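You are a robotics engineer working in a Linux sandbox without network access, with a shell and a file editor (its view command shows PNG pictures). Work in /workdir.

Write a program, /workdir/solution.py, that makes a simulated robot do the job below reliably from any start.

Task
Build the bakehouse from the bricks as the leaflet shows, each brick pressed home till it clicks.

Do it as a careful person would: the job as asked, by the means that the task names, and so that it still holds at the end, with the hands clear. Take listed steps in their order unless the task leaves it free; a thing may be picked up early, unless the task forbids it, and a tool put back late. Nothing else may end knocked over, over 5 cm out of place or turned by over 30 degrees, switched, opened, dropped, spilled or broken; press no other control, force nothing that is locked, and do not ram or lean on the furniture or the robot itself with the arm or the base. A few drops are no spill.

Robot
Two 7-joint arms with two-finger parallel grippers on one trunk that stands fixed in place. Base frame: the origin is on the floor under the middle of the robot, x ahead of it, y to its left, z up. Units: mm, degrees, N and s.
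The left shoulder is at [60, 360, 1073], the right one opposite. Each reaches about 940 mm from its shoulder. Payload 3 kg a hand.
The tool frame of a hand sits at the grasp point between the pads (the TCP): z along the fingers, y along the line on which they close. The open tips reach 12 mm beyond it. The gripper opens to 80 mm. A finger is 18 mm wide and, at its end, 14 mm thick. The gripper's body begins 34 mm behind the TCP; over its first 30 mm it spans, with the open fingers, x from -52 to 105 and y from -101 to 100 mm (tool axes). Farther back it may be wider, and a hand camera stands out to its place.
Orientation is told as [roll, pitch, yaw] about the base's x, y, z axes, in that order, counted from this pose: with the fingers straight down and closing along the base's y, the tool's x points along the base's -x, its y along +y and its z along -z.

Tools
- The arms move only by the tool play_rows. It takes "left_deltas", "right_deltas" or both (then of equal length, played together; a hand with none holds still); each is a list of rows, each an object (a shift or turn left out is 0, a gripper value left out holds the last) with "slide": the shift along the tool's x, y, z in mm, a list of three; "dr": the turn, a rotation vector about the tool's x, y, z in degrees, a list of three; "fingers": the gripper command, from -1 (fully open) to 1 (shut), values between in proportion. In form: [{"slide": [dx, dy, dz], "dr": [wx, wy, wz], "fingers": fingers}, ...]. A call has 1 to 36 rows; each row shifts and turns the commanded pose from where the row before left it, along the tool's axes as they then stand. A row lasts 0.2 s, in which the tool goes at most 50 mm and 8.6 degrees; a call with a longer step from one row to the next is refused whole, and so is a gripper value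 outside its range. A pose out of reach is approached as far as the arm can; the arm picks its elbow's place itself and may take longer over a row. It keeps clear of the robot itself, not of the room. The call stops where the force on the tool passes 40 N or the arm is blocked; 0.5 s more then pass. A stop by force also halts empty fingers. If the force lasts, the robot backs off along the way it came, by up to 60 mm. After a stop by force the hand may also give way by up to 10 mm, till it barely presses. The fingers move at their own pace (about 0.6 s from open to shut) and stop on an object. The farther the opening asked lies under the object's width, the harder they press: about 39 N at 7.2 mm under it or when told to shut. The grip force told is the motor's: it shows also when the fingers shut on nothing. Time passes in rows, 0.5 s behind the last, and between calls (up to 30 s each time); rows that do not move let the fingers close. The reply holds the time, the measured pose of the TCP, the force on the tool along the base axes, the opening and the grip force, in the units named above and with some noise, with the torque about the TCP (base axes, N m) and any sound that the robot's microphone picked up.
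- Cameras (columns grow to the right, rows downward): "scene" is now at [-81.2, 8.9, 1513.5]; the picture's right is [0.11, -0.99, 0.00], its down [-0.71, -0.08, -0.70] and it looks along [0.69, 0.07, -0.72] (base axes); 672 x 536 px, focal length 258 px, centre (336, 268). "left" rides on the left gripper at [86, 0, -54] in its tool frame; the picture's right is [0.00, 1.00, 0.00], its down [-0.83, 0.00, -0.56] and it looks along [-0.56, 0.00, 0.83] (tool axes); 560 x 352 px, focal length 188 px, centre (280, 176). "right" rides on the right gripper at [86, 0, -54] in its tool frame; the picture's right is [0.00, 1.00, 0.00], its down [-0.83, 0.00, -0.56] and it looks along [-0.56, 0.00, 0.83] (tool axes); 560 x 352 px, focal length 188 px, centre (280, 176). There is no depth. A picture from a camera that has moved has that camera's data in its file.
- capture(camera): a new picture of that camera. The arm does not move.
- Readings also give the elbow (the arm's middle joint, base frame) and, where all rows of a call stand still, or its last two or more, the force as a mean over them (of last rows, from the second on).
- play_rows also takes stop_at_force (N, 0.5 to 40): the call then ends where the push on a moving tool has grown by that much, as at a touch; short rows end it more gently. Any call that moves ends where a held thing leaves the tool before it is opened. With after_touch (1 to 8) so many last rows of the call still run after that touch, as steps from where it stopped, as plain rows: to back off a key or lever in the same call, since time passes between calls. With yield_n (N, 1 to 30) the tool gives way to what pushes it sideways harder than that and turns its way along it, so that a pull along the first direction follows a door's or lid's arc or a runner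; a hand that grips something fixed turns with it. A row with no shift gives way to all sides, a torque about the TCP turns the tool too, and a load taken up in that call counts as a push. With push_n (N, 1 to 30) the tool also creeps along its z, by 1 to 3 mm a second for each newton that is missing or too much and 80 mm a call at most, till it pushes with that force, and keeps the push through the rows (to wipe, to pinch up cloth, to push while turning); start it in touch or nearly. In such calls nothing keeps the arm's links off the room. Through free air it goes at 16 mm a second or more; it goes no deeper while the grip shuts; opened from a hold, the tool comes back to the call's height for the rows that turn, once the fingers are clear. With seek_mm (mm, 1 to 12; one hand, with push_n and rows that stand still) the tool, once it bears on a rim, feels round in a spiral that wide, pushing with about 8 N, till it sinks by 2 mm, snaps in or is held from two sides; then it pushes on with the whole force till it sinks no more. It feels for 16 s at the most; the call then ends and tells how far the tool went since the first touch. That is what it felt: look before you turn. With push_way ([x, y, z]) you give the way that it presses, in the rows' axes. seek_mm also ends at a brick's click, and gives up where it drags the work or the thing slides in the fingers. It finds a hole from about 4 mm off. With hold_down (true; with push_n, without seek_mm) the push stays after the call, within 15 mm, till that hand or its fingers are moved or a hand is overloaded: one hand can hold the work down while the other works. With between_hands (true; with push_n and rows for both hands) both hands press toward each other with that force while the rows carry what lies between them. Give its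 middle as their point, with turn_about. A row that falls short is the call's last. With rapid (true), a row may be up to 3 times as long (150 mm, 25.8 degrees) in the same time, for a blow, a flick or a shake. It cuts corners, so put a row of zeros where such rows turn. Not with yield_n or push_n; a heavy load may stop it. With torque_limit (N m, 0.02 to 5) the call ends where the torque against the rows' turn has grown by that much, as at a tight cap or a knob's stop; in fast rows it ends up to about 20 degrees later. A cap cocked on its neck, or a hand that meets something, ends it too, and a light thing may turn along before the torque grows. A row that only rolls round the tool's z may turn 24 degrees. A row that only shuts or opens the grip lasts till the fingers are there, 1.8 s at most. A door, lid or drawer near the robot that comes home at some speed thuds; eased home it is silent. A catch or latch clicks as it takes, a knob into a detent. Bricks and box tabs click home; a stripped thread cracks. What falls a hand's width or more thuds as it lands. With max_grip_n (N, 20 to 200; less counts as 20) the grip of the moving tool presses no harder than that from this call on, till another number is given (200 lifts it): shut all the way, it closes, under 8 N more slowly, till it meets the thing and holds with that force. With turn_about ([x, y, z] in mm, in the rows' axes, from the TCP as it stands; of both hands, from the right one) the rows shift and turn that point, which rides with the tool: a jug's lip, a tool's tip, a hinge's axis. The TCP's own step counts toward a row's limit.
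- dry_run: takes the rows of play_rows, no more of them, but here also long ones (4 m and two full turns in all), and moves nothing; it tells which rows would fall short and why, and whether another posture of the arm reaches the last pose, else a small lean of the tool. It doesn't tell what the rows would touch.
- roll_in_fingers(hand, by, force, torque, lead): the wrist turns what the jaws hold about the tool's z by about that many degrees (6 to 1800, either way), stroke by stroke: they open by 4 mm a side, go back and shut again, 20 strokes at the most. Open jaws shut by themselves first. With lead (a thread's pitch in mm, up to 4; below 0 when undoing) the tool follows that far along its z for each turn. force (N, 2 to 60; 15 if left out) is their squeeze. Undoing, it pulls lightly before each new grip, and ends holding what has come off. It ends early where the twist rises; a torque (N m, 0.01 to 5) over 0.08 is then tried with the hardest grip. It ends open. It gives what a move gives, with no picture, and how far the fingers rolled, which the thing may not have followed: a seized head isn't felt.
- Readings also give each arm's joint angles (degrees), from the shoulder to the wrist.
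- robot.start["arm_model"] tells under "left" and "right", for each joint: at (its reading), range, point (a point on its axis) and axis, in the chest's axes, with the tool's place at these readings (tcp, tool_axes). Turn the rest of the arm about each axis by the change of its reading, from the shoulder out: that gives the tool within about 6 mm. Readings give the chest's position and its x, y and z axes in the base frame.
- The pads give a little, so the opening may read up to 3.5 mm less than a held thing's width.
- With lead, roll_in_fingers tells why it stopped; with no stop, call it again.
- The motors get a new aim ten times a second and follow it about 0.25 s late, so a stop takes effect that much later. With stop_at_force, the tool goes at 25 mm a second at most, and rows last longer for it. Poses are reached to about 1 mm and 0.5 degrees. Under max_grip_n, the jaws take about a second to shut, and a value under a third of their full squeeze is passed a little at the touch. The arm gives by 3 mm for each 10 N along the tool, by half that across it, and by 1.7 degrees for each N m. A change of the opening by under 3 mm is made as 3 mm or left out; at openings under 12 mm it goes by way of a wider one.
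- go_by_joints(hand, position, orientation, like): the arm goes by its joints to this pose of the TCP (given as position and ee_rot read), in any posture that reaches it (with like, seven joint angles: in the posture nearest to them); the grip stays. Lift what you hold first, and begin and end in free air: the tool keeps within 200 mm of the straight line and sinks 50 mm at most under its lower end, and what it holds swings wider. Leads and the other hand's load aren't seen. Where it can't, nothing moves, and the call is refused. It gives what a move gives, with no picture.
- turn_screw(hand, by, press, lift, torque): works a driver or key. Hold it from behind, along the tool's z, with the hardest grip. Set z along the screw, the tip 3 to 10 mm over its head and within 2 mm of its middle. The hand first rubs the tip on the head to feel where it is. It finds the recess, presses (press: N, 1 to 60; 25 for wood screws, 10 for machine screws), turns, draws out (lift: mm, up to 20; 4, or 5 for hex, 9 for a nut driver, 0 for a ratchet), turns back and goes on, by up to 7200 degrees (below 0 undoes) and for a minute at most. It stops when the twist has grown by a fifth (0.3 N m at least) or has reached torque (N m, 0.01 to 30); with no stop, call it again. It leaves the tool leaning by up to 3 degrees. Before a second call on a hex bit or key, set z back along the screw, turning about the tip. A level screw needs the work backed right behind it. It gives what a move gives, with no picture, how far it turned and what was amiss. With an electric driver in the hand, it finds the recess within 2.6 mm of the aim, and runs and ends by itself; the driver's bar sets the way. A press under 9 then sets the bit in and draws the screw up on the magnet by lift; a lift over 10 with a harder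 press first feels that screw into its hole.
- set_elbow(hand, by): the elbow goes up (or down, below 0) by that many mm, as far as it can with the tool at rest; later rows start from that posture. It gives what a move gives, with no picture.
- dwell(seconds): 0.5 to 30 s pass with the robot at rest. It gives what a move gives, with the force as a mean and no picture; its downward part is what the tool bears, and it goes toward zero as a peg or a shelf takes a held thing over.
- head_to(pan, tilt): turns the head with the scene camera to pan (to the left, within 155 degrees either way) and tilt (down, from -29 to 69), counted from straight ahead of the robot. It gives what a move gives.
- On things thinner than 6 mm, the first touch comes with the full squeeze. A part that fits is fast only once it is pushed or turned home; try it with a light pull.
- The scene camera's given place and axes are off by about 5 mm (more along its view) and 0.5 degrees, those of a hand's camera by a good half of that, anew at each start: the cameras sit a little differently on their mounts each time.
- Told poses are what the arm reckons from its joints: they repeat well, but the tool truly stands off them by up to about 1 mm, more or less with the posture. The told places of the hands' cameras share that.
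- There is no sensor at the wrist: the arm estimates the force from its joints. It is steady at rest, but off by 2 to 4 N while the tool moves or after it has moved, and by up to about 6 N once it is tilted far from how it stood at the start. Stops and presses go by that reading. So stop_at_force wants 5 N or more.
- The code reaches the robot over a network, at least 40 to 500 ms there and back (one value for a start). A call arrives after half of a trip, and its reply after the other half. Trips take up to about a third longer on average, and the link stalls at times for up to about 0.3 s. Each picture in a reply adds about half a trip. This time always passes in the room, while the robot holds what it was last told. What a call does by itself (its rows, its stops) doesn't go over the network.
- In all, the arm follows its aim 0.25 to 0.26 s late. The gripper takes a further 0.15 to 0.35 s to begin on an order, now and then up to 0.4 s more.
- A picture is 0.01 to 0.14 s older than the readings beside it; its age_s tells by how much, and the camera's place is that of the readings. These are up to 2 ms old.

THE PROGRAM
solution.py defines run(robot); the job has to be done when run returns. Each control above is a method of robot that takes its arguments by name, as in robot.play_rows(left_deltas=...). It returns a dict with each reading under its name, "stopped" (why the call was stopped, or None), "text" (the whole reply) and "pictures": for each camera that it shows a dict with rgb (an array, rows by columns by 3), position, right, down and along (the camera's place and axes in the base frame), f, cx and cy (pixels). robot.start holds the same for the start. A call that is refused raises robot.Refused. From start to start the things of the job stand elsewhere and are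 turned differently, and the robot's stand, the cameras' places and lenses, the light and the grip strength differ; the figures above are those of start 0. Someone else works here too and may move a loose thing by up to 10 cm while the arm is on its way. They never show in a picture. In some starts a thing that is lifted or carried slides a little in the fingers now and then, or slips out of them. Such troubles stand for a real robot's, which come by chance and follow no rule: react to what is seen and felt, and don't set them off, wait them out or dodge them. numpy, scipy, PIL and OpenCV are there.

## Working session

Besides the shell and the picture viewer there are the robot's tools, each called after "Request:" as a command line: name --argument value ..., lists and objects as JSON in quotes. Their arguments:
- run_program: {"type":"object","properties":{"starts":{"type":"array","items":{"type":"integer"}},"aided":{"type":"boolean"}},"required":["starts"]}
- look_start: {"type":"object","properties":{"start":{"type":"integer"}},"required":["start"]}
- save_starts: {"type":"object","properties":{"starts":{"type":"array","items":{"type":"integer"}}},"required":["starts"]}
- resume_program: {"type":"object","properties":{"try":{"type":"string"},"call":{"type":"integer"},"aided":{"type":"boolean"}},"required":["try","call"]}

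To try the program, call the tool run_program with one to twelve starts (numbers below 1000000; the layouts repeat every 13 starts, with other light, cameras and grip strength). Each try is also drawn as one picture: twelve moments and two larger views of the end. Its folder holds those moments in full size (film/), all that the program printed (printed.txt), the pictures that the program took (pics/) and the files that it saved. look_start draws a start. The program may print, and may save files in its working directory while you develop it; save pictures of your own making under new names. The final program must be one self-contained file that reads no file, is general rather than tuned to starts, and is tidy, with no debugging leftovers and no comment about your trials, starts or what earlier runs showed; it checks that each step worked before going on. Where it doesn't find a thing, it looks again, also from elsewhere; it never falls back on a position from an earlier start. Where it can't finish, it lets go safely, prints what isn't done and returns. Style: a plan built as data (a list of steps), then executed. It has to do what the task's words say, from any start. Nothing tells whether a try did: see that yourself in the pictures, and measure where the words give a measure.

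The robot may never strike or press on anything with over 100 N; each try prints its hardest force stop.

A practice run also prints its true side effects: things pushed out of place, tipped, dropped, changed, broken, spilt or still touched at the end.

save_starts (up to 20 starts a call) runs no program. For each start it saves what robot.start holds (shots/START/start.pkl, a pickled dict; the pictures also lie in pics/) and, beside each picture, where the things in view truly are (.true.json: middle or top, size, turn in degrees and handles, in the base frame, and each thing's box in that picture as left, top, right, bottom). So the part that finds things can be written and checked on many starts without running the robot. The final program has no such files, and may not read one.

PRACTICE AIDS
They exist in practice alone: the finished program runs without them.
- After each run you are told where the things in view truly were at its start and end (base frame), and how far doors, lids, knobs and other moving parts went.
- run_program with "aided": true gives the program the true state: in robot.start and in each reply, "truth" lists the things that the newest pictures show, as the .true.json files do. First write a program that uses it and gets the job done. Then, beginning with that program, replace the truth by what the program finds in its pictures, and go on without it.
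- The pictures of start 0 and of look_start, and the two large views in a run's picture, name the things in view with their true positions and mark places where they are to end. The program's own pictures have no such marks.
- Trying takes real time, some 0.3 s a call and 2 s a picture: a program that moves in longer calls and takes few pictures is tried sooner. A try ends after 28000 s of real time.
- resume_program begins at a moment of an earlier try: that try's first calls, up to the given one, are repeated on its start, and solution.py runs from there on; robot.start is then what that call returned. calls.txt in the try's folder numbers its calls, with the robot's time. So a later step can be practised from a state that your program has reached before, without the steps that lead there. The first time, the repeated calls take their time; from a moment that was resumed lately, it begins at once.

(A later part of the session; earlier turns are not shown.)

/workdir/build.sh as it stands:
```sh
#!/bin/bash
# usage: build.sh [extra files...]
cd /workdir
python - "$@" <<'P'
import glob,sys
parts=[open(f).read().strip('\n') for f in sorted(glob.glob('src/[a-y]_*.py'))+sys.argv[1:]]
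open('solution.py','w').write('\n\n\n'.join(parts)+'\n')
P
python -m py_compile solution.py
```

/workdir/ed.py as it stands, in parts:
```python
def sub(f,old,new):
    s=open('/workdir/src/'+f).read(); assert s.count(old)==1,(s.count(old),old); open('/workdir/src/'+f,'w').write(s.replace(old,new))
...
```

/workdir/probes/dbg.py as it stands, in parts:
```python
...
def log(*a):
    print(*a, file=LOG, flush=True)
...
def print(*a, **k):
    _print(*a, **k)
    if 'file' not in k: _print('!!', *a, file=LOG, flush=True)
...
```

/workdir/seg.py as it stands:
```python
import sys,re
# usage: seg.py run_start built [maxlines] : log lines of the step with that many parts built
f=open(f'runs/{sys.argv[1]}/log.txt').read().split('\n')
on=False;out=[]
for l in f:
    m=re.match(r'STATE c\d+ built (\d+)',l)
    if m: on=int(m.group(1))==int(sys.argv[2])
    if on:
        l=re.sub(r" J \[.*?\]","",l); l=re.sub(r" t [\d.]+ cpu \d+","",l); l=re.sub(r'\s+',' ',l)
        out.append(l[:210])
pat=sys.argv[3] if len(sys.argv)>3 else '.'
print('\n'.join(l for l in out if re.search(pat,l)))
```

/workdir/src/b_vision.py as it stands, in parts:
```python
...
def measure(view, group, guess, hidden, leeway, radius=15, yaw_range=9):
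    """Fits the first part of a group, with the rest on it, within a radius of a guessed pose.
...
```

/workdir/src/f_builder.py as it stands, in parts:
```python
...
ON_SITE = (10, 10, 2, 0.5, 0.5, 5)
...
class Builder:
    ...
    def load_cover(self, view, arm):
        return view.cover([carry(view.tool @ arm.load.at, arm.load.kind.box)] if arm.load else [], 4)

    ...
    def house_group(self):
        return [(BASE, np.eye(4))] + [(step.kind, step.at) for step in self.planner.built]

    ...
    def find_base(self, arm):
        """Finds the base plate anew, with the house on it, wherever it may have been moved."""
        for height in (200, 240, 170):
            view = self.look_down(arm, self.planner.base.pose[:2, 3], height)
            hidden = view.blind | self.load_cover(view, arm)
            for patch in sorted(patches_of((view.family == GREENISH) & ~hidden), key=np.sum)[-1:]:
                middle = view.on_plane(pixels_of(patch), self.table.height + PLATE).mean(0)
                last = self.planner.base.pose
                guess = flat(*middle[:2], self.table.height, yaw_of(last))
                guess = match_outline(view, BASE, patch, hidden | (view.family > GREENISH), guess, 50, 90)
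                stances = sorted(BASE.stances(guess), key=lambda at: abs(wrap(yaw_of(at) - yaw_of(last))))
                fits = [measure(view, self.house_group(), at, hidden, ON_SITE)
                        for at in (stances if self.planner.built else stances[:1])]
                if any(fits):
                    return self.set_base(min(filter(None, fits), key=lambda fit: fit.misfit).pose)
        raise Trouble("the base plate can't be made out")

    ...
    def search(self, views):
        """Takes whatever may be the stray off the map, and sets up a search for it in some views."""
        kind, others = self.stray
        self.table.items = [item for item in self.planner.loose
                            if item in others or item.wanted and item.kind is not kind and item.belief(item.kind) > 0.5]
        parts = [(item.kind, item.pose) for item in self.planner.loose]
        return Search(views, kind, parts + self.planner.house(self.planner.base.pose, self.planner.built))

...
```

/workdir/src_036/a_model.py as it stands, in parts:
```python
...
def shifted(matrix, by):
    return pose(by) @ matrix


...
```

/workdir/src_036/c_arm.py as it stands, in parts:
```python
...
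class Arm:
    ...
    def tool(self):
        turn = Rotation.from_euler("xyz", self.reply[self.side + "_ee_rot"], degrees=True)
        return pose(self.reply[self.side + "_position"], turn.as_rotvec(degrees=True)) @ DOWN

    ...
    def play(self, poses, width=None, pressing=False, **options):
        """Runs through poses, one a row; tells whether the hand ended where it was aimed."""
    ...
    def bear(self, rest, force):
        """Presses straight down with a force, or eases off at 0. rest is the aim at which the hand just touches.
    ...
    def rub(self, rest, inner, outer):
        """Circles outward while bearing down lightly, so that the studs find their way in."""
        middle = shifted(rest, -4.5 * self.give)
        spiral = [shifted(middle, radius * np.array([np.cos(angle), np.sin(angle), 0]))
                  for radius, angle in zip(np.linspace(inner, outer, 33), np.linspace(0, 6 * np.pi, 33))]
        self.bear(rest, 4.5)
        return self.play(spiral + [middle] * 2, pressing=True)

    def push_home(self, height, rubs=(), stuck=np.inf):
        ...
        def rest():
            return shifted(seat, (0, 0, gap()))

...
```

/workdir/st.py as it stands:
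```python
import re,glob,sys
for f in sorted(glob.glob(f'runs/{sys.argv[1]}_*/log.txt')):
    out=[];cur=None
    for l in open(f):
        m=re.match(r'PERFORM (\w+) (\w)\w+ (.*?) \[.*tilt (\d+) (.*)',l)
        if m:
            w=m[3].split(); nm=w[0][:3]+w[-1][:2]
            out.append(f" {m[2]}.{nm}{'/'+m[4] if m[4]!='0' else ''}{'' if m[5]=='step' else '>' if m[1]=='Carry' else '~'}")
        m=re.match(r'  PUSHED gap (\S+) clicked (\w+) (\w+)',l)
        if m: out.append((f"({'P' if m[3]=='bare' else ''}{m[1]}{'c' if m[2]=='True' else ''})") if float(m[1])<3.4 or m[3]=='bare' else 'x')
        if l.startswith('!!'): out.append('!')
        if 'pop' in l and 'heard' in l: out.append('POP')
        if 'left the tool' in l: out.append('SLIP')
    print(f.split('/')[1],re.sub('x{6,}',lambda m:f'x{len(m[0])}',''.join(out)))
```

```bash
cd /workdir; python st.py 036; grep -n -B12 -A25 "pop" runs/036_start221/log.txt | cut -c1-230 | sed 's/ J \[.*\]//' | head -90
```

```text
036_start204  r.redsl> r.grepl~ l.orapl! l.orapl(2.1)(P0.55c) r.grebr(0.3c) r.grebr(-0.31c) r.whiar/15> l.whiar(-0.1c) r.whibr(-0.1c) l.whibr(-0.2c) l.lonpl(-0.0c) r.redbr(0.2c) r.redsl(-0.3c) r.redsl(0.3c) r.blabr(-0.1c) l.brobr/15(0.09c) r.whibr(-2.1)(P0.05c) r.yelsl/15> r.yelsl/15(-1.49c)
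036_start210  r.grepl~ r.whiar/35~ l.orapl(1.7)(P0.0c) r.grebr(-0.1c) r.grebr/15(-0.09c) r.whiar(0.2c) r.whibr(0.0c) r.whibr(-0.0c) l.lonpl/15> l.lonpl(0.6c) r.redbr(0.1c) r.redsl(0.3)(P-0.1c) r.redsl(0.2c) r.blabr(0.2c) l.brobr/15(0.19c) l.whibr(-0.1c) r.yelsl/15(-0.09c)
036_start212  r.redsl> l.brobr> r.grebr> r.redsl> l.grepl/25~ l.orapl/15(1.99)(P0.1c) r.grebr(-0.51c) r.grebr(-0.2c) l.whiar/15(0.29c) r.whibr(-0.2c) l.whibr> r.whibr(-0.8c) l.lonpl/15>SLIP! l.lonpl> r.lonpl(-0.6c) r.redbrSLIP!!! r.redbr(0.0c) r.redsl(0.3c) r.redsl(0.0c) r.blabr(0.1c) r.brobr/15(-0.8c) r.whibrPOP(-1.5c) r.yelsl/15(0.09c)
036_start213  l.redsl> r.grebr>! l.grepl~ r.redbr/35~ l.orapl(2.2)(P0.2c) r.grebrx(0.1c) r.grebr(0.0c) l.whiar(0.2c) l.whibrx(0.1c) r.whibr>! r.whibr(-0.3c) l.lonpl(0.6c) r.redbr/15(0.29c) r.redsl(0.4c) r.redsl(0.3c) r.blabr(0.0c) l.brobr/15(0.09c) l.whibr(0.3c) r.yelsl> r.yelsl/15(-0.29c)
036_start214  r.grebr> r.grepl/25~ r.orapl(3.0)(P0.15c) l.grebr(0.0c) r.grebrx(0.1c) l.whiar(0.2c) l.whibr(0.3c) r.whibr(-0.1c) l.lonpl(-0.2c) r.redbr(-0.2c) r.redsl(0.6c) l.redsl(1.0c) r.blabr(0.4c) l.brobr> r.brobr/15(0.09c) l.whibr(-0.2c) r.yelsl/15(0.11c)
036_start215  l.whiar> r.redsl> l.grepl/15~ r.blabr/45> r.orapl(3.1)(P0.2c) l.grebr(-0.2c) r.grebr(0.2c) l.whiar(-0.1c) l.whibr(0.2c) r.whibr(-0.1c) l.lonpl(0.7)(P0.6c) r.redbr(0.1c) r.redsl(0.5c) r.redsl(0.8c) r.blabr(0.3c) l.brobr/15(-0.41c) l.whibr(0.2c) l.yelsl/15(-0.21c)
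036_start216  l.brobr> l.grepl~ r.grebr/25> l.blabr/45~ r.orapl(1.8)(P-0.2c) r.grebr(-0.0c) r.grebr/15x(0.39c) l.whiar(0.9c) l.whibr(-0.0c) l.whibr(0.2c) l.lonpl(1.0c) r.redbr(-0.1c) r.redsl(-0.1c) r.redsl> l.redsl(0.1c) r.blabr/25> r.blabr(-0.3c) l.brobr/15(0.29c) l.whibr/15(0.2c) r.yelsl>SLIP! r.yelsl> l.yelsl/15(0.09c)
036_start217  r.redsl> r.grepl~ l.orapl(2.8)(P0.85c) r.grebr(-0.0c) r.grebr(0.1c) r.whiar/15> l.whiar(-0.1c) r.whibr(-0.1c) l.whibr/15SLIP! r.whibr/15(0.19c) l.lonpl(0.2c) r.redbr(0.0c) r.redsl(0.2c) r.redsl(2.5c)(P-0.25) r.blabr(-0.2c) l.brobr/15(0.29c) r.whibr(0.1c)POP(P-0.15c) r.yelsl/15> r.yelsl/15(0.1c)
036_start218  l.redsl> l.brobr> r.whibr> l.grepl~ l.orapl(0.8)(P0.0c) r.blabr/45~ r.grebr/15(0.39c) r.grebr/15(-0.01c) r.whiar(-0.1c) r.whibr(0.0c) l.whibr(-0.0c) l.lonpl(-0.0c) r.redbr(0.1c) l.redsl(0.0c) r.redsl(-0.4) r.blabr/15(0.93c) r.brobr/15(-0.11c) r.whibr(-2.22c)(P-0.3) r.yelsl/15> r.yelsl/15(-0.01c)
036_start219  r.grebr> l.whibr> r.grepl~ l.orapl(2.1)(P0.1c) l.grebr(-0.1c) r.grebr(-0.1c) l.whiar(0.4c) l.whibr(-0.1c) r.whibr(0.2c) l.lonpl(0.4c) r.redbr(-0.1c) l.redsl(0.2c) r.redsl(-0.3c) r.blabr(0.1c) l.brobr/15(-0.31c) l.whibr(-0.1c) r.yelsl/15(0.09c)
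036_start220  l.redsl> l.blabr> l.grepl/25~ l.oraplx(1.3)(P-0.2c) l.grebrx(0.9c) r.grebr(0.2c) r.whiar/25> r.whiar(0.0c) r.whibr(-0.1c) l.whibr(-0.1c) l.lonpl(0.3c) r.redbr(0.1c) l.redsl(0.1c) r.redsl(0.0c) l.blabr(-2.86c)(P-0.1) l.brobr/15xx(-0.01c) l.whibr(-0.1c) r.yelsl/15(0.29c)
036_start221  r.yelsl> l.grebr> r.grepl~ r.redsl/45~ l.orapl(2.1)(P0.3c) r.grebr(-0.31c) r.grebr(0.3c) r.whiar(0.2c) r.whibr(0.1c) l.whibr(-0.1c) l.lonpl(0.1c) r.redbrx(0.2c) r.redslPOP(0.2c) r.redsl/15> r.redsl(-0.0c) r.blabr(0.9c) l.brobr/15(-0.19c) l.whibr(0.0c) r.yelsl/15(-0.01c)
360-  load [-0.13  0.01  0.   -0.    0.   -0.23] 0.57
361-  seat: part off [ 2.14 -0.21 31.58 -0.    0.3   0.53]
362-   play c343 r 8 {'stop_at_force': 7} at [ 627.9 -193.9  833. ] off [ 0.4  -1.03  0.1   0.1  -0.3  -0.03] F [2.8, 1.4, 1.6] w 31.0  
363-  look v075 c344 right at [ 627.9 -193.9  833. ] 84 t 733.5 cpu 108
364-  measure green base plate [ 648.04 -141.93  740.19    0.01    0.65   84.27] 0.54
365-  measure green base plate [ 648.22 -141.76  739.78   -0.2     0.55   84.19] 0.54
366-  load [-0.05 -0.04  0.   -0.    0.   -0.02] 0.63
367-  seat: part off [2.11 0.73 7.38 0.1  0.3  0.19]
368-  settled [-0.47 -0.18  0.2  -0.1   0.1   0.09]
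369-   bear c350 r 9  at [ 627.5 -192.1  829.7] off [ -0.17  -2.87 -10.35   0.44  -0.55   0.17] F [-0.4, 0.1, 22.0] w 31.0  
370-  RUB 0.7 2.2
371-   bear c351 r 6  at [ 626.7 -192.2  826.7] off [ 0.32 -0.65  1.05 -0.06 -0.06  0.07] F [3.8, -0.7, 0.1] w 31.0  ['heard: click']
372:   bear c352 r 35  at [ 627.3 -191.4  826.4] off [-0.54 -1.17  1.34 -0.06 -0.06 -0.03] F [2.8, -0.3, 0.0] w 31.0  ['heard: pop']
373-   bear c353 r 7  at [ 627.4 -191.5  825.7] off [-0.77 -2.73 -6.55  0.34 -0.26  0.07] F [3.7, 0.4, 14.7] w 31.0  ['heard: click']
374-   bear c354 r 5  at [ 627.6 -191.5  825.8] off [-0.31 -0.88  0.21  0.14 -0.26  0.07] F [3.8, 0.9, 1.2] w 31.0  
375-  PUSHED gap 0.2 clicked True red slope tool off home [-0.16 -0.15 -0.2   0.2  -0.2  -0.09]
376-   play c355 r 1 {'max_grip_n': 20} at [ 627.7 -191.5  826. ] off [-0.32 -0.98  0.01 -0.16 -0.16  0.07] F [2.9, 0.5, 1.1] w 31.2  
377-   play c356 r 1 {'max_grip_n': 20} at [ 627.7 -191.6  826. ] off [-0.22 -0.99  0.01 -0.16 -0.16  0.07] F [2.6, 0.5, 1.0] w 41.2  
378-STATE c357 built 9 next red slope
379-  look v076 c359 right at [ 838.3 -143.   810.2] 34 t 767.1 cpu 111
380-  examine x -> red slope [ 848.41 -134.7   739.48   -0.     -0.   -146.18] 0.37 
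381-PERFORM Carry right red slope [ 848.41 -134.7  -146.18] tilt 15 [ 780.   -180.   -176.18]
382-   play c361 r 9 {'stop_at_force': 7} at [ 851.9 -132.4  756.6] off [-0.02 -0.03  0.63 -0.09 -0.    0.02] F [1.1, 2.2, 0.7] w 41.2  
383-   play c362 r 1 {'max_grip_n': 200} at [ 852.  -132.4  756.8] off [-0.15 -0.09  0.46 -0.09 -0.1   0.02] F [1.0, 2.1, 1.0] w 31.0  
384-  look v077 c364 right at [ 851.8 -132.6  791.3] 34 t 775.5 cpu 112
385-  load [-0.27  0.05 -0.09  0.   -0.    0.2 ] 0.68
386-  look v078 c366 right at [ 783.5 -179.3  787.1] 4 t 779.0 cpu 112
387-   play c367 r 10 {'stop_at_force': 7} at [ 784.3 -179.9  756.8] off [-0.66 -0.22 -1.28 -0.07 -0.1   0.11] F [1.4, 1.5, 4.3] w 31.0  
388-   play c368 r 1 {'max_grip_n': 20} at [ 784.6 -179.8  756.7] off [-0.93 -0.14 -1.1  -0.07 -0.    0.11] F [1.9, 1.6, 4.6] w 31.2  
389-   play c369 r 1 {'max_grip_n': 20} at [ 784.7 -179.7  754.6] off [-0.49 -0.05  0.95  0.4   0.    0.02] F [2.0, 0.6, -0.5] w 41.2  
390-STATE c370 built 9 next red slope
391-  look v079 c372 right at [ 784.5 -180.3  810.1] -176 t 792.1 cpu 112
392-  examine x -> red slope [ 779.89 -180.18  739.13   -0.     -0.   -176.3 ] 0.39 
393-PERFORM Carry right red slope [ 779.89 -180.18 -176.3 ] tilt 0 step
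394-   play c374 r 9 {'stop_at_force': 7} at [ 783.4 -179.3  755.7] off [-0.44 -0.65 -0.4  -0.2   0.   -0.1 ] F [2.9, 0.0, 0.5] w 41.2  
395-   play c375 r 1 {'max_grip_n': 200} at [ 783.4 -179.3  755.7] off [-0.44 -0.65 -0.4  -0.2   0.1  -0.1 ] F [2.9, 0.2, 0.5] w 31.0  
396-  look v080 c377 right at [ 783.2 -180.2  790.4] -176 t 800.3 cpu 113
397-  load [ 0.73 -0.05  0.    0.    0.    0.12] 0.52
```

```bash
cd /workdir; for s in 212 217; do grep -n -B8 -A14 "heard: pop\|, pop\|pop'" runs/036_start$s/log.txt | cut -c1-200 | sed 's/ J \[.*\]//' | head -40; echo; done
```

```text
569-  look v146 c576 right at [ 662.5 -175.4  875.9] 58 t 1268.5 cpu 227
570-  measure green base plate [ 669.49 -200.67  739.25   -0.29    0.6    -2.38] 0.53
571-  measure green base plate [ 669.49 -200.66  739.31   -0.26    0.61   -2.38] 0.53
572-  load [-0.02 -0.1   0.   -0.   -0.   -0.  ] 0.56
573-  seat: part off [-0.22  0.56  8.    0.1   0.3   0.08]
574-  settled [-0.2  -0.47 -0.4   0.   -0.   -0.02]
575-   bear c582 r 9  at [ 663.9 -174.6  871. ] off [ -2.87  -1.52 -10.17   0.22  -0.36  -0.06] F [0.0, 2.0, 18.5] w 15.0  
576-   bear c583 r 4  at [ 662.2 -175.3  866.2] off [-2.56 -1.49 -9.66  0.22 -0.56 -0.06] F [-1.5, 1.2, 18.4] w 15.0  ['heard: click']
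577:   bear c584 r 7  at [ 662.9 -176.4  866.4] off [ 0.72 -0.32 -0.3  -0.18  0.04 -0.06] F [-0.8, 1.7, 2.3] w 15.0  ['heard: pop']
578-  PUSHED gap -1.5 clicked True white round brick tool off home [ 0.75 -0.35  1.5  -0.   -0.1   0.12]
579-  look v147 c585 right at [ 662.9 -176.4  866.4] 58 t 1287.6 cpu 232
580-  measure green base plate [ 669.26 -201.63  739.11   -0.44    0.56   -2.08] 0.54
581-  measure green base plate [ 669.27 -201.63  739.08   -0.47    0.57   -2.07] 0.54
582-  on studs True
583-   play c586 r 1 {'max_grip_n': 20} at [ 662.9 -176.4  866.5] off [ 0.72 -0.32 -0.4  -0.18  0.14 -0.06] F [-0.7, 1.6, 2.3] w 15.0  
584-   play c587 r 1 {'max_grip_n': 20} at [ 662.9 -176.4  866.4] off [ 0.72 -0.32 -0.3  -0.18  0.14 -0.06] F [-1.0, 1.3, 2.2] w 25.0  ['heard: click']
585-STATE c588 built 13 next yellow slope
586-  look v148 c590 right at [ 699.1 -333.3  811.3] 47 t 1301.2 cpu 240
587-  examine x -> yellow slope [ 685.61 -345.59  739.15    0.      0.     46.13] 0.3 
588-PERFORM Carry right yellow slope [ 685.61 -345.59   46.13] tilt 15 step
589-   play c592 r 9 {'stop_at_force': 7} at [ 688.3 -343.2  757.2] off [ 0.45 -0.28 -0.08  0.17  0.3   0.12] F [-0.5, 1.0, 2.3] w 41.0  
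590-   play c593 r 1 {'max_grip_n': 200} at [ 688.2 -343.2  757. ] off [ 0.47 -0.21  0.13  0.17  0.3   0.12] F [-0.5, 1.0, 2.3] w 31.0  
591-  look v149 c595 right at [ 688.3 -343.6  792.1] 46 t 1309.1 cpu 241

485-   bear c453 r 9  at [ 696.7 -104.   872. ] off [ -2.29  -1.7  -11.33   0.26  -0.14  -0.21] F [-3.3, -1.2, 17.0] w 14.8  
486-  RUB 0.7 2.2
487-   bear c454 r 6  at [ 696.5 -104.2  872.1] off [-0.94 -0.66 -2.26  0.06 -0.04 -0.21] F [-1.0, 0.6, 3.3] w 14.8  
488-   bear c455 r 35  at [ 695.6 -104.5  870.5] off [-0.25 -0.   -0.67  0.06  0.06 -0.21] F [-1.4, 0.1, 1.5] w 14.8  
489-   bear c456 r 6  at [ 695.4 -104.5  868. ] off [-1.23 -0.79 -5.62  0.26 -0.14 -0.21] F [-0.9, -0.4, 9.9] w 14.8  ['heard: click']
490-   bear c457 r 5  at [ 696.2 -104.4  867.9] off [-0.17 -0.07  0.5  -0.04  0.06 -0.21] F [-2.4, -0.1, -0.2] w 14.8  
491-  PUSHED gap 0.1 clicked True white round brick tool off home [-0.27 -0.61 -0.1  -0.   -0.1  -0.3 ]
492-   play c458 r 1 {'max_grip_n': 20} at [ 696.2 -104.5  867.9] off [-0.08 -0.12  0.5   0.06  0.06 -0.21] F [-2.0, -0.3, -1.1] w 15.2  
493:   play c459 r 1 {'max_grip_n': 20} at [ 696.2 -104.6  867.8] off [ 0.01 -0.17  0.6   0.06  0.06 -0.21] F [-1.0, -0.1, -1.6] w 24.8  ['heard: pop']
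494- PRESS right [ -8.   24.  144.7]
495-  look v099 c462 right at [ 694.8 -105.6  939.3] 92 t 1098.2 cpu 157
496-  measure green base plate [ 675.08 -115.9   740.06   -0.39   -0.07  -87.82] 0.73
497-  measure green base plate [ 675.06 -115.84  740.5    -0.28    0.02  -87.75] 0.73
498-   play c464 r 6 {'stop_at_force': 7} at [ 698.6 -107.2  889.8] off [ 0.21  0.16  0.45 -0.   -0.1  -0.11] F [-1.3, 0.6, 0.7] w 0.0  
499-   bear c465 r 8  at [ 697.8 -106.   884.3] off [-1.62 -0.93 -6.67  0.4  -0.2  -0.11] F [-0.6, 1.5, 11.6] w 0.0  ['heard: click']
500-   bear c466 r 5  at [ 698.8 -107.3  884.6] off [ 0.32 -0.03  0.15 -0.   -0.1  -0.11] F [-0.2, 1.0, 0.6] w 0.0  
501-  PUSHED gap -0.15 clicked True bare
502-STATE c467 built 13 next yellow slope
503-  look v100 c469 right at [ 850.3 -443.8  811. ] 146 t 1118.3 cpu 163
504-  examine x -> yellow slope [ 861.43 -452.08  740.8     0.      0.    -34.17] 0.32 
505-PERFORM Carry right yellow slope [ 861.43 -452.08  -34.17] tilt 15 [ 795.   -450.    -64.17]
506-   play c471 r 10 {'stop_at_force': 7} at [ 860.9 -452.8  757.7] off [ 0.03  0.89 -0.25  0.02 -0.1  -0.07] F [0.0, 0.4, -1.4] w 40.0  
507-   play c472 r 1 {'max_grip_n': 200} at [ 860.9 -452.8  757.8] off [ 0.06  0.89 -0.34  0.02 -0.1  -0.07] F [-0.2, 0.4, -1.5] w 31.2  
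```

```bash
cd /workdir; python seg.py 036_start218 9 'bear|PUSHED|RUB|on studs|PRESS|heard' ; python seg.py 036_start218 10 'bear|PUSHED|RUB|on studs|PRESS|heard'; echo; grep -n "passed its limit" runs/036_*/log.txt | cut -c1-220;  python seg.py 036_start220 10 'bear|PUSHED|RUB|on studs|PRESS|heard|seat'; python seg.py 036_start220 11 'bear|PUSHED|RUB|on studs|PRESS|heard|seat|load'
```

```text
 bear c346 r 9 at [705.6 12.9 828.7] off [ 1.75 -2.04 -10.02 0.44 0.08 0.02] F [-0.6, -1.7, 15.3] w 30.9 
 bear c347 r 5 at [705.5 13. 826.1] off [ 2.71 -3.51 -13.42 0.64 0.28 0.02] F [3.6, 1.1, 20.6] w 30.9 
 bear c348 r 5 at [705.6 13. 826. ] off [ 3.19 -4.03 -18.34 0.54 0.08 0.02] F [0.4, -0.8, 28.9] w 30.9 
 bear c349 r 10 at [705.9 13.3 826. ] off [ 0.46 -0.78 0.4 0.14 -0.02 0.02] F [0.9, 0.1, 2.8] w 30.9 
 PUSHED gap -0.4 clicked False red slope tool off home [ 0.14 -0.91 0.4 0.1 0.3 -0.24]
 on studs True
 play c351 r 1 {'max_grip_n': 20} at [705.8 13.2 826.1] off [ 0.41 -0.64 0.3 0.14 -0.12 0.02] F [0.9, 0.1, 0.8] w 31.3 ['heard: click']
 bear c371 r 9 at [674. 27.7 854.7] off [ -0.22 -0.99 -11.01 0.64 -0.11 -0.09] F [0.6, -0.6, 17.3] w 30.8 
 bear c372 r 5 at [674. 27.8 854.3] off [ -0.56 -1.84 -16.61 0.64 -0.31 -0.09] F [1.5, 0.3, 26.1] w 30.8 
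 bear c373 r 4 at [674. 27.9 854.1] off [ -0.53 -2.1 -19.21 0.67 -0.51 -0.19] F [3.0, 2.0, 29.3] w 30.8 
 bear c374 r 10 at [674.5 27.3 853.4] off [-0.79 -0.52 -0.17 0.07 -0.11 -0.19] F [0.2, -1.5, -2.1] w 30.8 ['heard: click']
 PUSHED gap 0.93 clicked True black brick tool off home [ 0.2 -0.41 -0.91 -0.22 0.14 -0.23]

runs/036_start213/log.txt:22:   play c26 l 9 {'stop_at_force': 7} at [780.6  57.1 764.3] off [-0.8  -0.18 -9.67  0.3  -0.   -0.  ] F [0.2, -0.2, -1.4] w 0.0 stopped in row 6 (left hand): the force on the tool passed its 
runs/036_start220/log.txt:157:   bear c173 l 35  at [716.4  41.8 762.2] off [ 0.37  0.91 -0.63 -0.08 -0.5  -0.24] F [0.5, 1.2, -0.7] w 30.6 stopped in row 3 (left hand): the force on the tool passed its limit a 
 seat: part off [-1.2 1.67 32.67 -0.3 0.02 -0.18]
 seat: part off [ 0.09 0.55 6.85 0.2 -0.77 0.39]
 bear c447 l 9 at [718.3 31.9 851.8] off [-2.52 1.49 -9.5 -0.42 -0.74 -0.36] F [-1.2, 3.1, 16.6] w 30.8 
 bear c448 l 5 at [718. 32. 847.8] off [ -3.64 2.25 -12.6 -0.32 -0.34 -0.36] F [2.0, 2.2, 20.6] w 30.8 ['heard: click']
 bear c449 l 8 at [718.3 31.8 847.8] off [-0.93 0.26 -0.31 -0.12 -0.14 -0.35] F [1.0, 2.0, 3.4] w 30.8 
 PUSHED gap -2.86 clicked True black brick tool off home [-0.7 -0.18 2.85 0. -0.07 -0.29]
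 PRESS left [-16. 16. 125.5]
 bear c457 l 8 at [717.4 34.5 864.8] off [-1.67 1.13 -7.95 -0.1 -0.2 -0.08] F [0.5, 3.0, 14.5] w 0.9 
 bear c458 l 6 at [717.4 34.6 864.7] off [ -2.93 2.13 -16.27 -0.2 -0.6 -0.08] F [-1.5, 3.3, 27.0] w 0.9 
 bear c459 l 4 at [717.3 34.6 864.7] off [ -3.3 2.35 -18.78 -0.3 -0.7 -0.08] F [-0.4, 3.5, 31.3] w 0.9 
 bear c460 l 10 at [717.6 34.5 864.9] off [-0.12 0.16 -0.3 0.1 -0.1 -0.08] F [0.1, 2.0, 4.8] w 0.9 
 PUSHED gap -0.1 clicked False bare
 load [ 0.79 -0.01 -3.19 0.01 -0.32 0.06] 0.47
 load [-0.09 -0.05 -2.47 0.06 0.19 0. ] 0.49
 seat: part off [-0.36 0.6 32.43 0.25 0.39 0.1 ]
 load [-2.13 0.02 0.09 -0. -0. 0.25] 0.49
 seat: part off [-0.82 1.77 9.48 -0.1 -0.3 0.33]
 load [-2.42 -0. 0.09 -0. -0. 0.25] 0.5
 seat: part off [ 1.22 0.5 7.78 -0.1 -0.3 -0.28]
 bear c482 l 9 at [714.3 -61.1 770.4] off [ 3.66 2.3 -12.19 -0.42 0.22 0.14] F [-2.5, 3.6, 20.0] w 30.7 
 RUB 0.7 2.2
 bear c483 l 6 at [714.4 -61.1 770.5] off [ 0.83 0.76 -3.18 -0.44 0.02 0.24] F [1.1, 1.0, 4.8] w 30.7 
 bear c484 l 35 at [714.3 -61.4 770.5] off [ 0.6 0.97 -3.24 -0.44 0.02 0.24] F [0.9, 1.1, 4.8] w 30.7 
 bear c485 l 5 at [714.2 -61.4 770.5] off [ 2.64 2.51 -9.37 -0.62 0.22 0.14] F [-0.3, 1.6, 13.3] w 30.7 
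 RUB 2.0 3.8
 bear c486 l 5 at [714. -61.3 770.5] off [ 0.37 0.72 -3.2 -0.42 0.02 0.14] F [0.4, 1.4, 4.8] w 30.7 
 bear c487 l 35 at [713.9 -60.5 770.5] off [ 0.69 -0.01 -3.12 -0.42 0.02 0.14] F [-0.1, 0.9, 5.3] w 30.7 
 bear c488 l 5 at [713.9 -60.6 770.4] off [ 2.76 1.67 -9.22 -0.49 0.12 0.05] F [-2.3, 3.0, 14.7] w 30.7 
 bear c489 l 6 at [713.9 -60.7 770.5] off [-0.3 -0.52 -0.58 -0.22 -0.18 0.14] F [-1.5, 1.0, 1.6] w 30.7 
 PUSHED gap 4.09 clicked False brown brick tool off home [ 0.85 -0.21 -4.01 -0.2 0.2 0.01]
 on studs False
 load [-0.2 -0. -2.38 0.11 0.25 0.16] 0.51
 seat: part off [ 6.34 -2.61 29.52 0.01 0.05 -1.06]
 load [-1.97 -0.03 0.09 -0. -0. 0.23] 0.49
 seat: part off [-1.08 2.34 9.88 -0.1 -0.2 0.41]
 load [-2.32 -0.01 0.09 0. -0. 0.26] 0.49
 seat: part off [ 0.2 0.89 7.18 -0.1 -0.2 -0.07]
 bear c504 l 8 at [718.3 -61.7 770.2] off [ 4.43 2.73 -11.54 -0.52 0.62 -0.05] F [0.8, 0.7, 19.3] w 30.7 
 RUB 0.7 2.2
 bear c505 l 6 at [717.6 -61.4 770.3] off [ 1.2 0.53 -2.79 -0.25 0.22 0.04] F [1.6, 0.2, 6.3] w 30.7 
 bear c506 l 35 at [718. -61.9 770.3] off [ 1.28 1.17 -2.77 -0.35 0.22 0.04] F [1.3, 0.4, 6.4] w 30.7 
 bear c507 l 5 at [717.9 -61.9 770.2] off [ 3.25 2.7 -8.86 -0.45 0.42 0.04] F [0.3, 0.4, 14.9] w 30.7 
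 RUB 2.0 3.8
 bear c508 l 5 at [717.9 -61.8 770.3] off [ 1.25 1.03 -2.78 -0.35 0.22 0.04] F [1.1, 0.2, 6.2] w 30.7 
 bear c509 l 35 at [718.1 -61.4 770.3] off [ 1.61 0.79 -2.68 -0.35 0.12 0.04] F [1.3, 1.8, 5.8] w 30.7 
 bear c510 l 5 at [718. -61.5 770.2] off [ 3.53 2.41 -8.78 -0.52 0.42 -0.05] F [-0.6, 3.1, 15.2] w 30.7 
 bear c511 l 6 at [717.7 -61.7 770.3] off [ 0.23 0.17 -0.13 -0.15 -0.08 0.04] F [-0.1, 1.0, 1.8] w 30.7 
 PUSHED gap 3.89 clicked False brown brick tool off home [ 0.47 0.08 -3.9 -0.05 -0.2 0.19]
 on studs False
 load [-0.42 -0.03 -2.21 0.03 0.52 0.12] 0.5
 seat: part off [ 6.93 -0.96 29.59 0.12 0.42 -0.14]
 load [-1.82 0.03 0.09 -0. 0. 0.27] 0.49
 seat: part off [-1.04 0.37 9.58 0.29 -0.4 -0.46]
 bear c523 l 9 at [723.6 -61.7 770.4] off [ 4.21 2.62 -11.9 -0.65 0.38 0.29] F [-3.2, 3.2, 18.1] w 30.7 
 RUB 0.7 2.2
 bear c524 l 6 at [723.2 -61.5 770.4] off [ 1.09 0.67 -2.79 -0.44 0.18 0.29] F [-1.1, 1.2, 4.5] w 30.7 
 bear c525 l 35 at [723.4 -61.1 769.4] off [ 1.2 0.44 -1.72 -0.52 0.08 0.19] F [1.1, 1.7, 5.1] w 30.7 
 bear c526 l 6 at [722.6 -61. 766.6] off [ 2.25 1.52 -6.43 -0.72 0.28 0.19] F [1.3, 1.6, 10.5] w 30.7 
 bear c527 l 7 at [722.6 -61. 766.4] off [ 5.33 3.34 -16.1 -0.72 0.08 0.19] F [-1.7, 2.6, 27.1] w 30.7 
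 bear c528 l 4 at [722.6 -61. 766.4] off [ 6.2 3.95 -18.7 -0.72 0.08 0.19] F [0.3, 2.7, 29.7] w 30.7 ['heard: click']
 bear c529 l 11 at [722.7 -61. 766.4] off [ 0.04 -0.7 -0.13 -0.42 -0.02 0.19] F [-0.7, 1.8, 2.0] w 30.7 
 PUSHED gap -0.01 clicked True brown brick tool off home [-0.69 -0.11 -0.17 -0.22 0.1 0.08]
```

```bash
cd /workdir; python - <<'P'
from ed import *
sub('src/f_builder.py','''        hidden = view.blind | self.load_cover(view, arm)
        fits = [measure(view, self.house_group(), self.planner.base.pose, hidden, ON_SITE, radius) for radius in (15, 0)]
''','''        hidden, last = view.blind | self.load_cover(view, arm), self.planner.base.pose
        fits = [measure(view, self.house_group(), last, hidden, ON_SITE, radius) for radius in (15, 0)]
''')
sub('src/c_arm.py','''        """Circles outward while bearing down lightly, so that the studs find their way in."""
        middle = shifted(rest, -4.5 * self.give)
''','''        """Eases off and, unless the part then drops in, circles outward so that the studs find their way in."""
        middle = shifted(rest, -4.5 * self.give)
''')
sub('src/c_arm.py','''        self.bear(rest, 4.5)
        return self.play(spiral + [middle] * 2, pressing=True)
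''','''        self.bear(rest, 4.5)
        return self.tool[2, 3] < rest[2, 3] - 2 or self.play(spiral + [middle] * 2, pressing=True)
''')
P
awk 'length > 120 {print FILENAME": "FNR": "length}' src/*.py; ./build.sh probes/dbg.py; python - <<'P'
import re,glob
# how far does the hand sink when easing into a rub?
for f in sorted(glob.glob('/workdir/runs/03[46]_*/log.txt')):
    L=open(f).read().split('\n')
    for i,l in enumerate(L):
        if l.startswith('  RUB'):
            z=lambda s: (m:=re.search(r'at \[\s*\S+\s+\S+\s+(\S+?)\s*\]',s)) and float(m[1])
            a,b,c=z(L[i-1]),z(L[i+1]),z(L[i+2])
            if a and b and c and a-b>0.8: print(f[14:27],i,a,round(a-b,1),round(b-c,1),'click' in L[i+1],'pop' in L[i+2])
P
```

```text
src/f_builder.py: 257: 121
034_start205/ 293 833.1 1.1 0.1 False False
036_start204/ 474 869.3 3.2 0.0 False False
036_start221/ 369 829.7 3.0 0.3 True TrueTraceback (most recent call last):
  File "<stdin>", line 2, in <module>
  File "/workdir/ed.py", line 2, in sub
    s=open('/workdir/src/'+f).read(); assert s.count(old)==1,(s.count(old),old); open('/workdir/src/'+f,'w').write(s.replace(old,new))
      ~~~~^^^^^^^^^^^^^^^^^^^
FileNotFoundError: [Errno 2] No such file or directory: '/workdir/src/src/f_builder.py'
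```

```bash
cd /workdir; python - <<'P'
from ed import *
sub('f_builder.py','''        hidden = view.blind | self.load_cover(view, arm)
        fits = [measure(view, self.house_group(), self.planner.base.pose, hidden, ON_SITE, radius) for radius in (15, 0)]
''','''        hidden, last = view.blind | self.load_cover(view, arm), self.planner.base.pose
        fits = [measure(view, self.house_group(), last, hidden, ON_SITE, radius) for radius in (15, 0)]
''')
sub('c_arm.py','''        """Circles outward while bearing down lightly, so that the studs find their way in."""
''','''        """Eases off and, unless the part then drops in, circles outward so that the studs find their way in."""
''')
sub('c_arm.py','''        return self.play(spiral + [middle] * 2, pressing=True)
''','''        return self.tool[2, 3] < rest[2, 3] - 2 or self.play(spiral + [middle] * 2, pressing=True)
''')
P
awk 'length > 120 {print FILENAME": "FNR": "length}' src/*.py; ./build.sh probes/dbg.py; echo "/workdir/runs/036_start213/s0089.pkl GREY" > resume.txt; sed -n 100,114p runs/036_start213/calls.txt
```

```text
100 218.0 s play_rows
101 223.0 s play_rows
102 223.1 s capture
103 231.3 s play_rows
104 231.4 s capture
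105 234.7 s play_rows
106 236.0 s play_rows
107 237.2 s play_rows
108 238.3 s play_rows
109 239.1 s play_rows
110 240.3 s play_rows
111 241.4 s play_rows
112 248.4 s play_rows
113 248.6 s capture
114 255.5 s play_rows
```

Request:
resume_program --try "036_start213" --call 113

```text
start 213: the program ran to its end; ended at 1157 s after 436 calls; force stops 1, the hardest at 40 N; side effects: none; picture: runs/037_start213/film.png
truly, at the start (base frame, mm): green base plate middle [780.0, 56.0, 745.0], turned 99.0 degrees; orange two-by-two building plate middle [632.0, 403.0, 745.0], turned -156.0 degrees; grey two-by-two brick middle [759.0, -250.0, 752.0], turned 58.0 degrees; grey two-by-two brick middle [759.0, -74.0, 752.0], turned 80.0 degrees; white two-by-six arch brick middle [614.0, 223.0, 752.0], turned 129.0 degrees; white two-by-two brick middle [690.0, -165.0, 752.0], turned 6.0 degrees; white two-by-two brick middle [768.0, 498.0, 752.0], turned 110.0 degrees; brown two-by-eight building plate middle [752.0, 285.0, 745.0], turned -165.0 degrees; red two-by-two brick middle [885.0, -116.0, 752.0], turned 146.0 degrees; red two-by-three sloped brick middle [628.0, -181.0, 752.0], turned -156.0 degrees; red two-by-three sloped brick middle [668.0, -4.0, 752.0], turned -42.0 degrees; black two-by-two brick middle [646.0, -292.0, 752.0], turned 172.0 degrees; brown two-by-two brick middle [706.0, 205.0, 752.0], turned -157.0 degrees; yellow two-by-two sloped brick middle [601.0, -99.0, 752.0], turned 65.0 degrees; white round brick middle [626.0, 82.0, 752.0], turned -172.0 degrees
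truly, at the end (base frame, mm): green base plate middle [734.0, 15.0, 745.0], turned 99.0 degrees; orange two-by-two building plate middle [747.0, 33.0, 752.0], turned -171.0 degrees; grey two-by-two brick middle [752.0, 2.0, 758.0], turned 99.0 degrees; grey two-by-two brick middle [742.0, 65.0, 758.0], turned 9.0 degrees; white two-by-six arch brick middle [747.0, 33.0, 777.0], turned 99.0 degrees; white two-by-two brick middle [742.0, 65.0, 797.0], turned 99.0 degrees; white two-by-two brick middle [752.0, 2.0, 797.0], turned 99.0 degrees; brown two-by-eight building plate middle [747.0, 33.0, 809.0], turned 99.0 degrees; red two-by-two brick middle [748.0, 33.0, 822.0], turned -171.0 degrees; red two-by-three sloped brick middle [754.0, -6.0, 822.0], turned -81.0 degrees; red two-by-three sloped brick middle [741.0, 73.0, 822.0], turned 99.0 degrees; black two-by-two brick middle [748.0, 34.0, 841.0], turned -171.0 degrees; brown two-by-two brick middle [713.0, -53.0, 758.0], turned 99.0 degrees; yellow two-by-two sloped brick middle [713.0, -53.0, 777.0], turned -81.0 degrees; white round brick middle [757.0, 27.0, 861.0], turned 108.0 degrees
```

```bash
cd /workdir; cat runs/037_start213/printed.txt; python st.py 037; grep -n "passed its limit" -B6 -A3 runs/037_start213/log.txt | cut -c1-220 | sed 's/ J \[.*\]//'; head -30 runs/037_start213/log.txt | cut -c1-200
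```

```text
037_start213  l.grepl~ r.redbr/35~ l.orapl(1.9)(P0.1c) r.grebr/15x(0.21c) r.grebr(-0.2c) l.whiar(0.7c) r.whibr/15(0.69c) l.whibr(0.2c) l.lonpl(0.2c) r.redbr/15(0.11c) l.redsl> l.redsl(0.0c) r.redsl(0.4c) r.blabr(0.1c) l.brobr/15(0.59c) l.whibr(0.2c) r.yelsl> r.yelsl/15(-0.19c)
  look v032 c92 left at [746.5  71.2 939.7] 157 t 262.4 cpu 1 J [12, 33, 10, 105, -23, 8, -163]
  measure green base plate [782.15  55.76 741.15  -0.18  -0.   -80.72] 0.62
  look v033 c94 left at [654.8 494.6 916.5] -167 t 267.2 cpu 2 J [-12, 19, -5, 135, -22, -9, -161]
  look v034 c96 left at [669.6 321.1 915.6] 177 t 270.5 cpu 3 J [5, 19, -6, 134, -25, -9, -158]
  look v035 c98 left at [643.3 152.7 915.2] 161 t 273.9 cpu 4 J [20, 20, -6, 132, -28, -8, -154]
  look v036 c101 right at [ 749.7 -397.7  915.3] 177 t 287.2 cpu 5 J [-14, 29, 6, 117, -34, 0, -151]
  look v037 c103 right at [ 751.  -227.5  915.7] -170 t 290.7 cpu 6 J [0, 31, 8, 114, -35, 1, -151]
  look v038 c105 right at [754.1 -56.4 915. ] -157 t 294.1 cpu 7 J [9, 39, 14, 101, -35, 8, -154]
  look v039 c107 right at [ 720.4 -256.2  842.7] -171 t 298.3 cpu 8 J [2, 35, 2, 117, -35, -3, -150]
  look v040 c109 right at [ 768.5 -246.5  819.9] -166 t 300.8 cpu 8 J [-9, 51, 23, 84, -24, 50, -172]
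  look v041 c111 right at [ 727.5 -227.1  841.9] 144 t 304.2 cpu 8 J [23, 36, -12, 108, -45, 23, -89]
  look v042 c113 right at [ 761.2 -260.   820.2] 98 t 307.3 cpu 8 J [4, 46, 5, 87, -5, 46, -88]
  look v043 c115 right at [ 760.1 -222.6  842. ] 54 t 310.5 cpu 9 J [21, 68, -11, 44, -8, 92, -38]
  look v044 c117 right at [ 748.9 -251.9  819.1] 9 t 313.8 cpu 9 J [19, 45, -12, 90, 12, 46, -7]
  look v045 c119 right at [ 758.2 -240.   819.7] -86 t 317.9 cpu 9 J [33, 51, -29, 86, 29, 50, 80]
  look v046 c122 right at [ 717.3 -119.2  841.7] -160 t 333.2 cpu 15 J [4, 40, 12, 108, -49, 4, -141]
  look v047 c124 right at [ 763.  -102.   820.5] -155 t 335.7 cpu 15 J [0, 59, 30, 72, -31, 57, -171]
  look v048 c126 right at [719.  -90.  841.7] 155 t 339.1 cpu 15 J [23, 40, 1, 99, -52, 29, -88]
  look v049 c128 right at [ 757.4 -115.8  819.5] 110 t 342.3 cpu 15 J [10, 53, 13, 77, -14, 52, -84]
  look v050 c130 right at [722.4 -90.1 841.4] 65 t 345.4 cpu 15 J [28, 69, -2, 41, -16, 94, -36]
  look v051 c132 right at [ 744.8 -109.5  819.5] 20 t 348.6 cpu 15 J [21, 50, -1, 80, 1, 49, 0]
  look v052 c134 right at [750.7 -96.6 819.4] -75 t 352.7 cpu 16 J [33, 54, -17, 76, 18, 52, 87]
STATE c134 built 0 next orange plate
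  look v053 c137 left at [782.6  55.7 817.4] -65 t 370.6 cpu 24 J [29, 65, -12, 54, 12, 62, -47]
  measure green base plate [782.47  55.84 740.92   0.31  -0.33 -80.72] 0.34
  measure green base plate [782.48  55.83 740.87   0.33  -0.39 -80.71] 0.35
PERFORM Drag left green base plate [782.47  55.84 -80.72] tilt 0 [-60. -40.   0.]
   play c139 l 8 {'stop_at_force': 7} at [783.2  55.6 763.9] off [-0.52  0.57 -2.2  -0.1  -0.1   0.08] F [1.4, -0.8, 1.7] w 56.1  
   play c140 l 3 {'push_n': 7} at [783.   55.5 763.8] off [-0.53  0.34 -2.1   0.   -0.1   0.08] F [-1.0, 0.8, 6.9] w 56.1  
   play c141 l 15 {'push_n': 7} at [724.5  16.2 763.8] off [ 0.02  1.66 -0.    0.    0.    0.  ] F [1.7, 0.7, 5.6] w 56.1  
```

```bash
cd /workdir; rm -rf src_038; cp -r src src_038; ./build.sh probes/dbg.py; du -sh runs; df -h . | tail -1
```

```text
7.2G	runs
/dev/vda        252G  8.8G   73G  11% /
```

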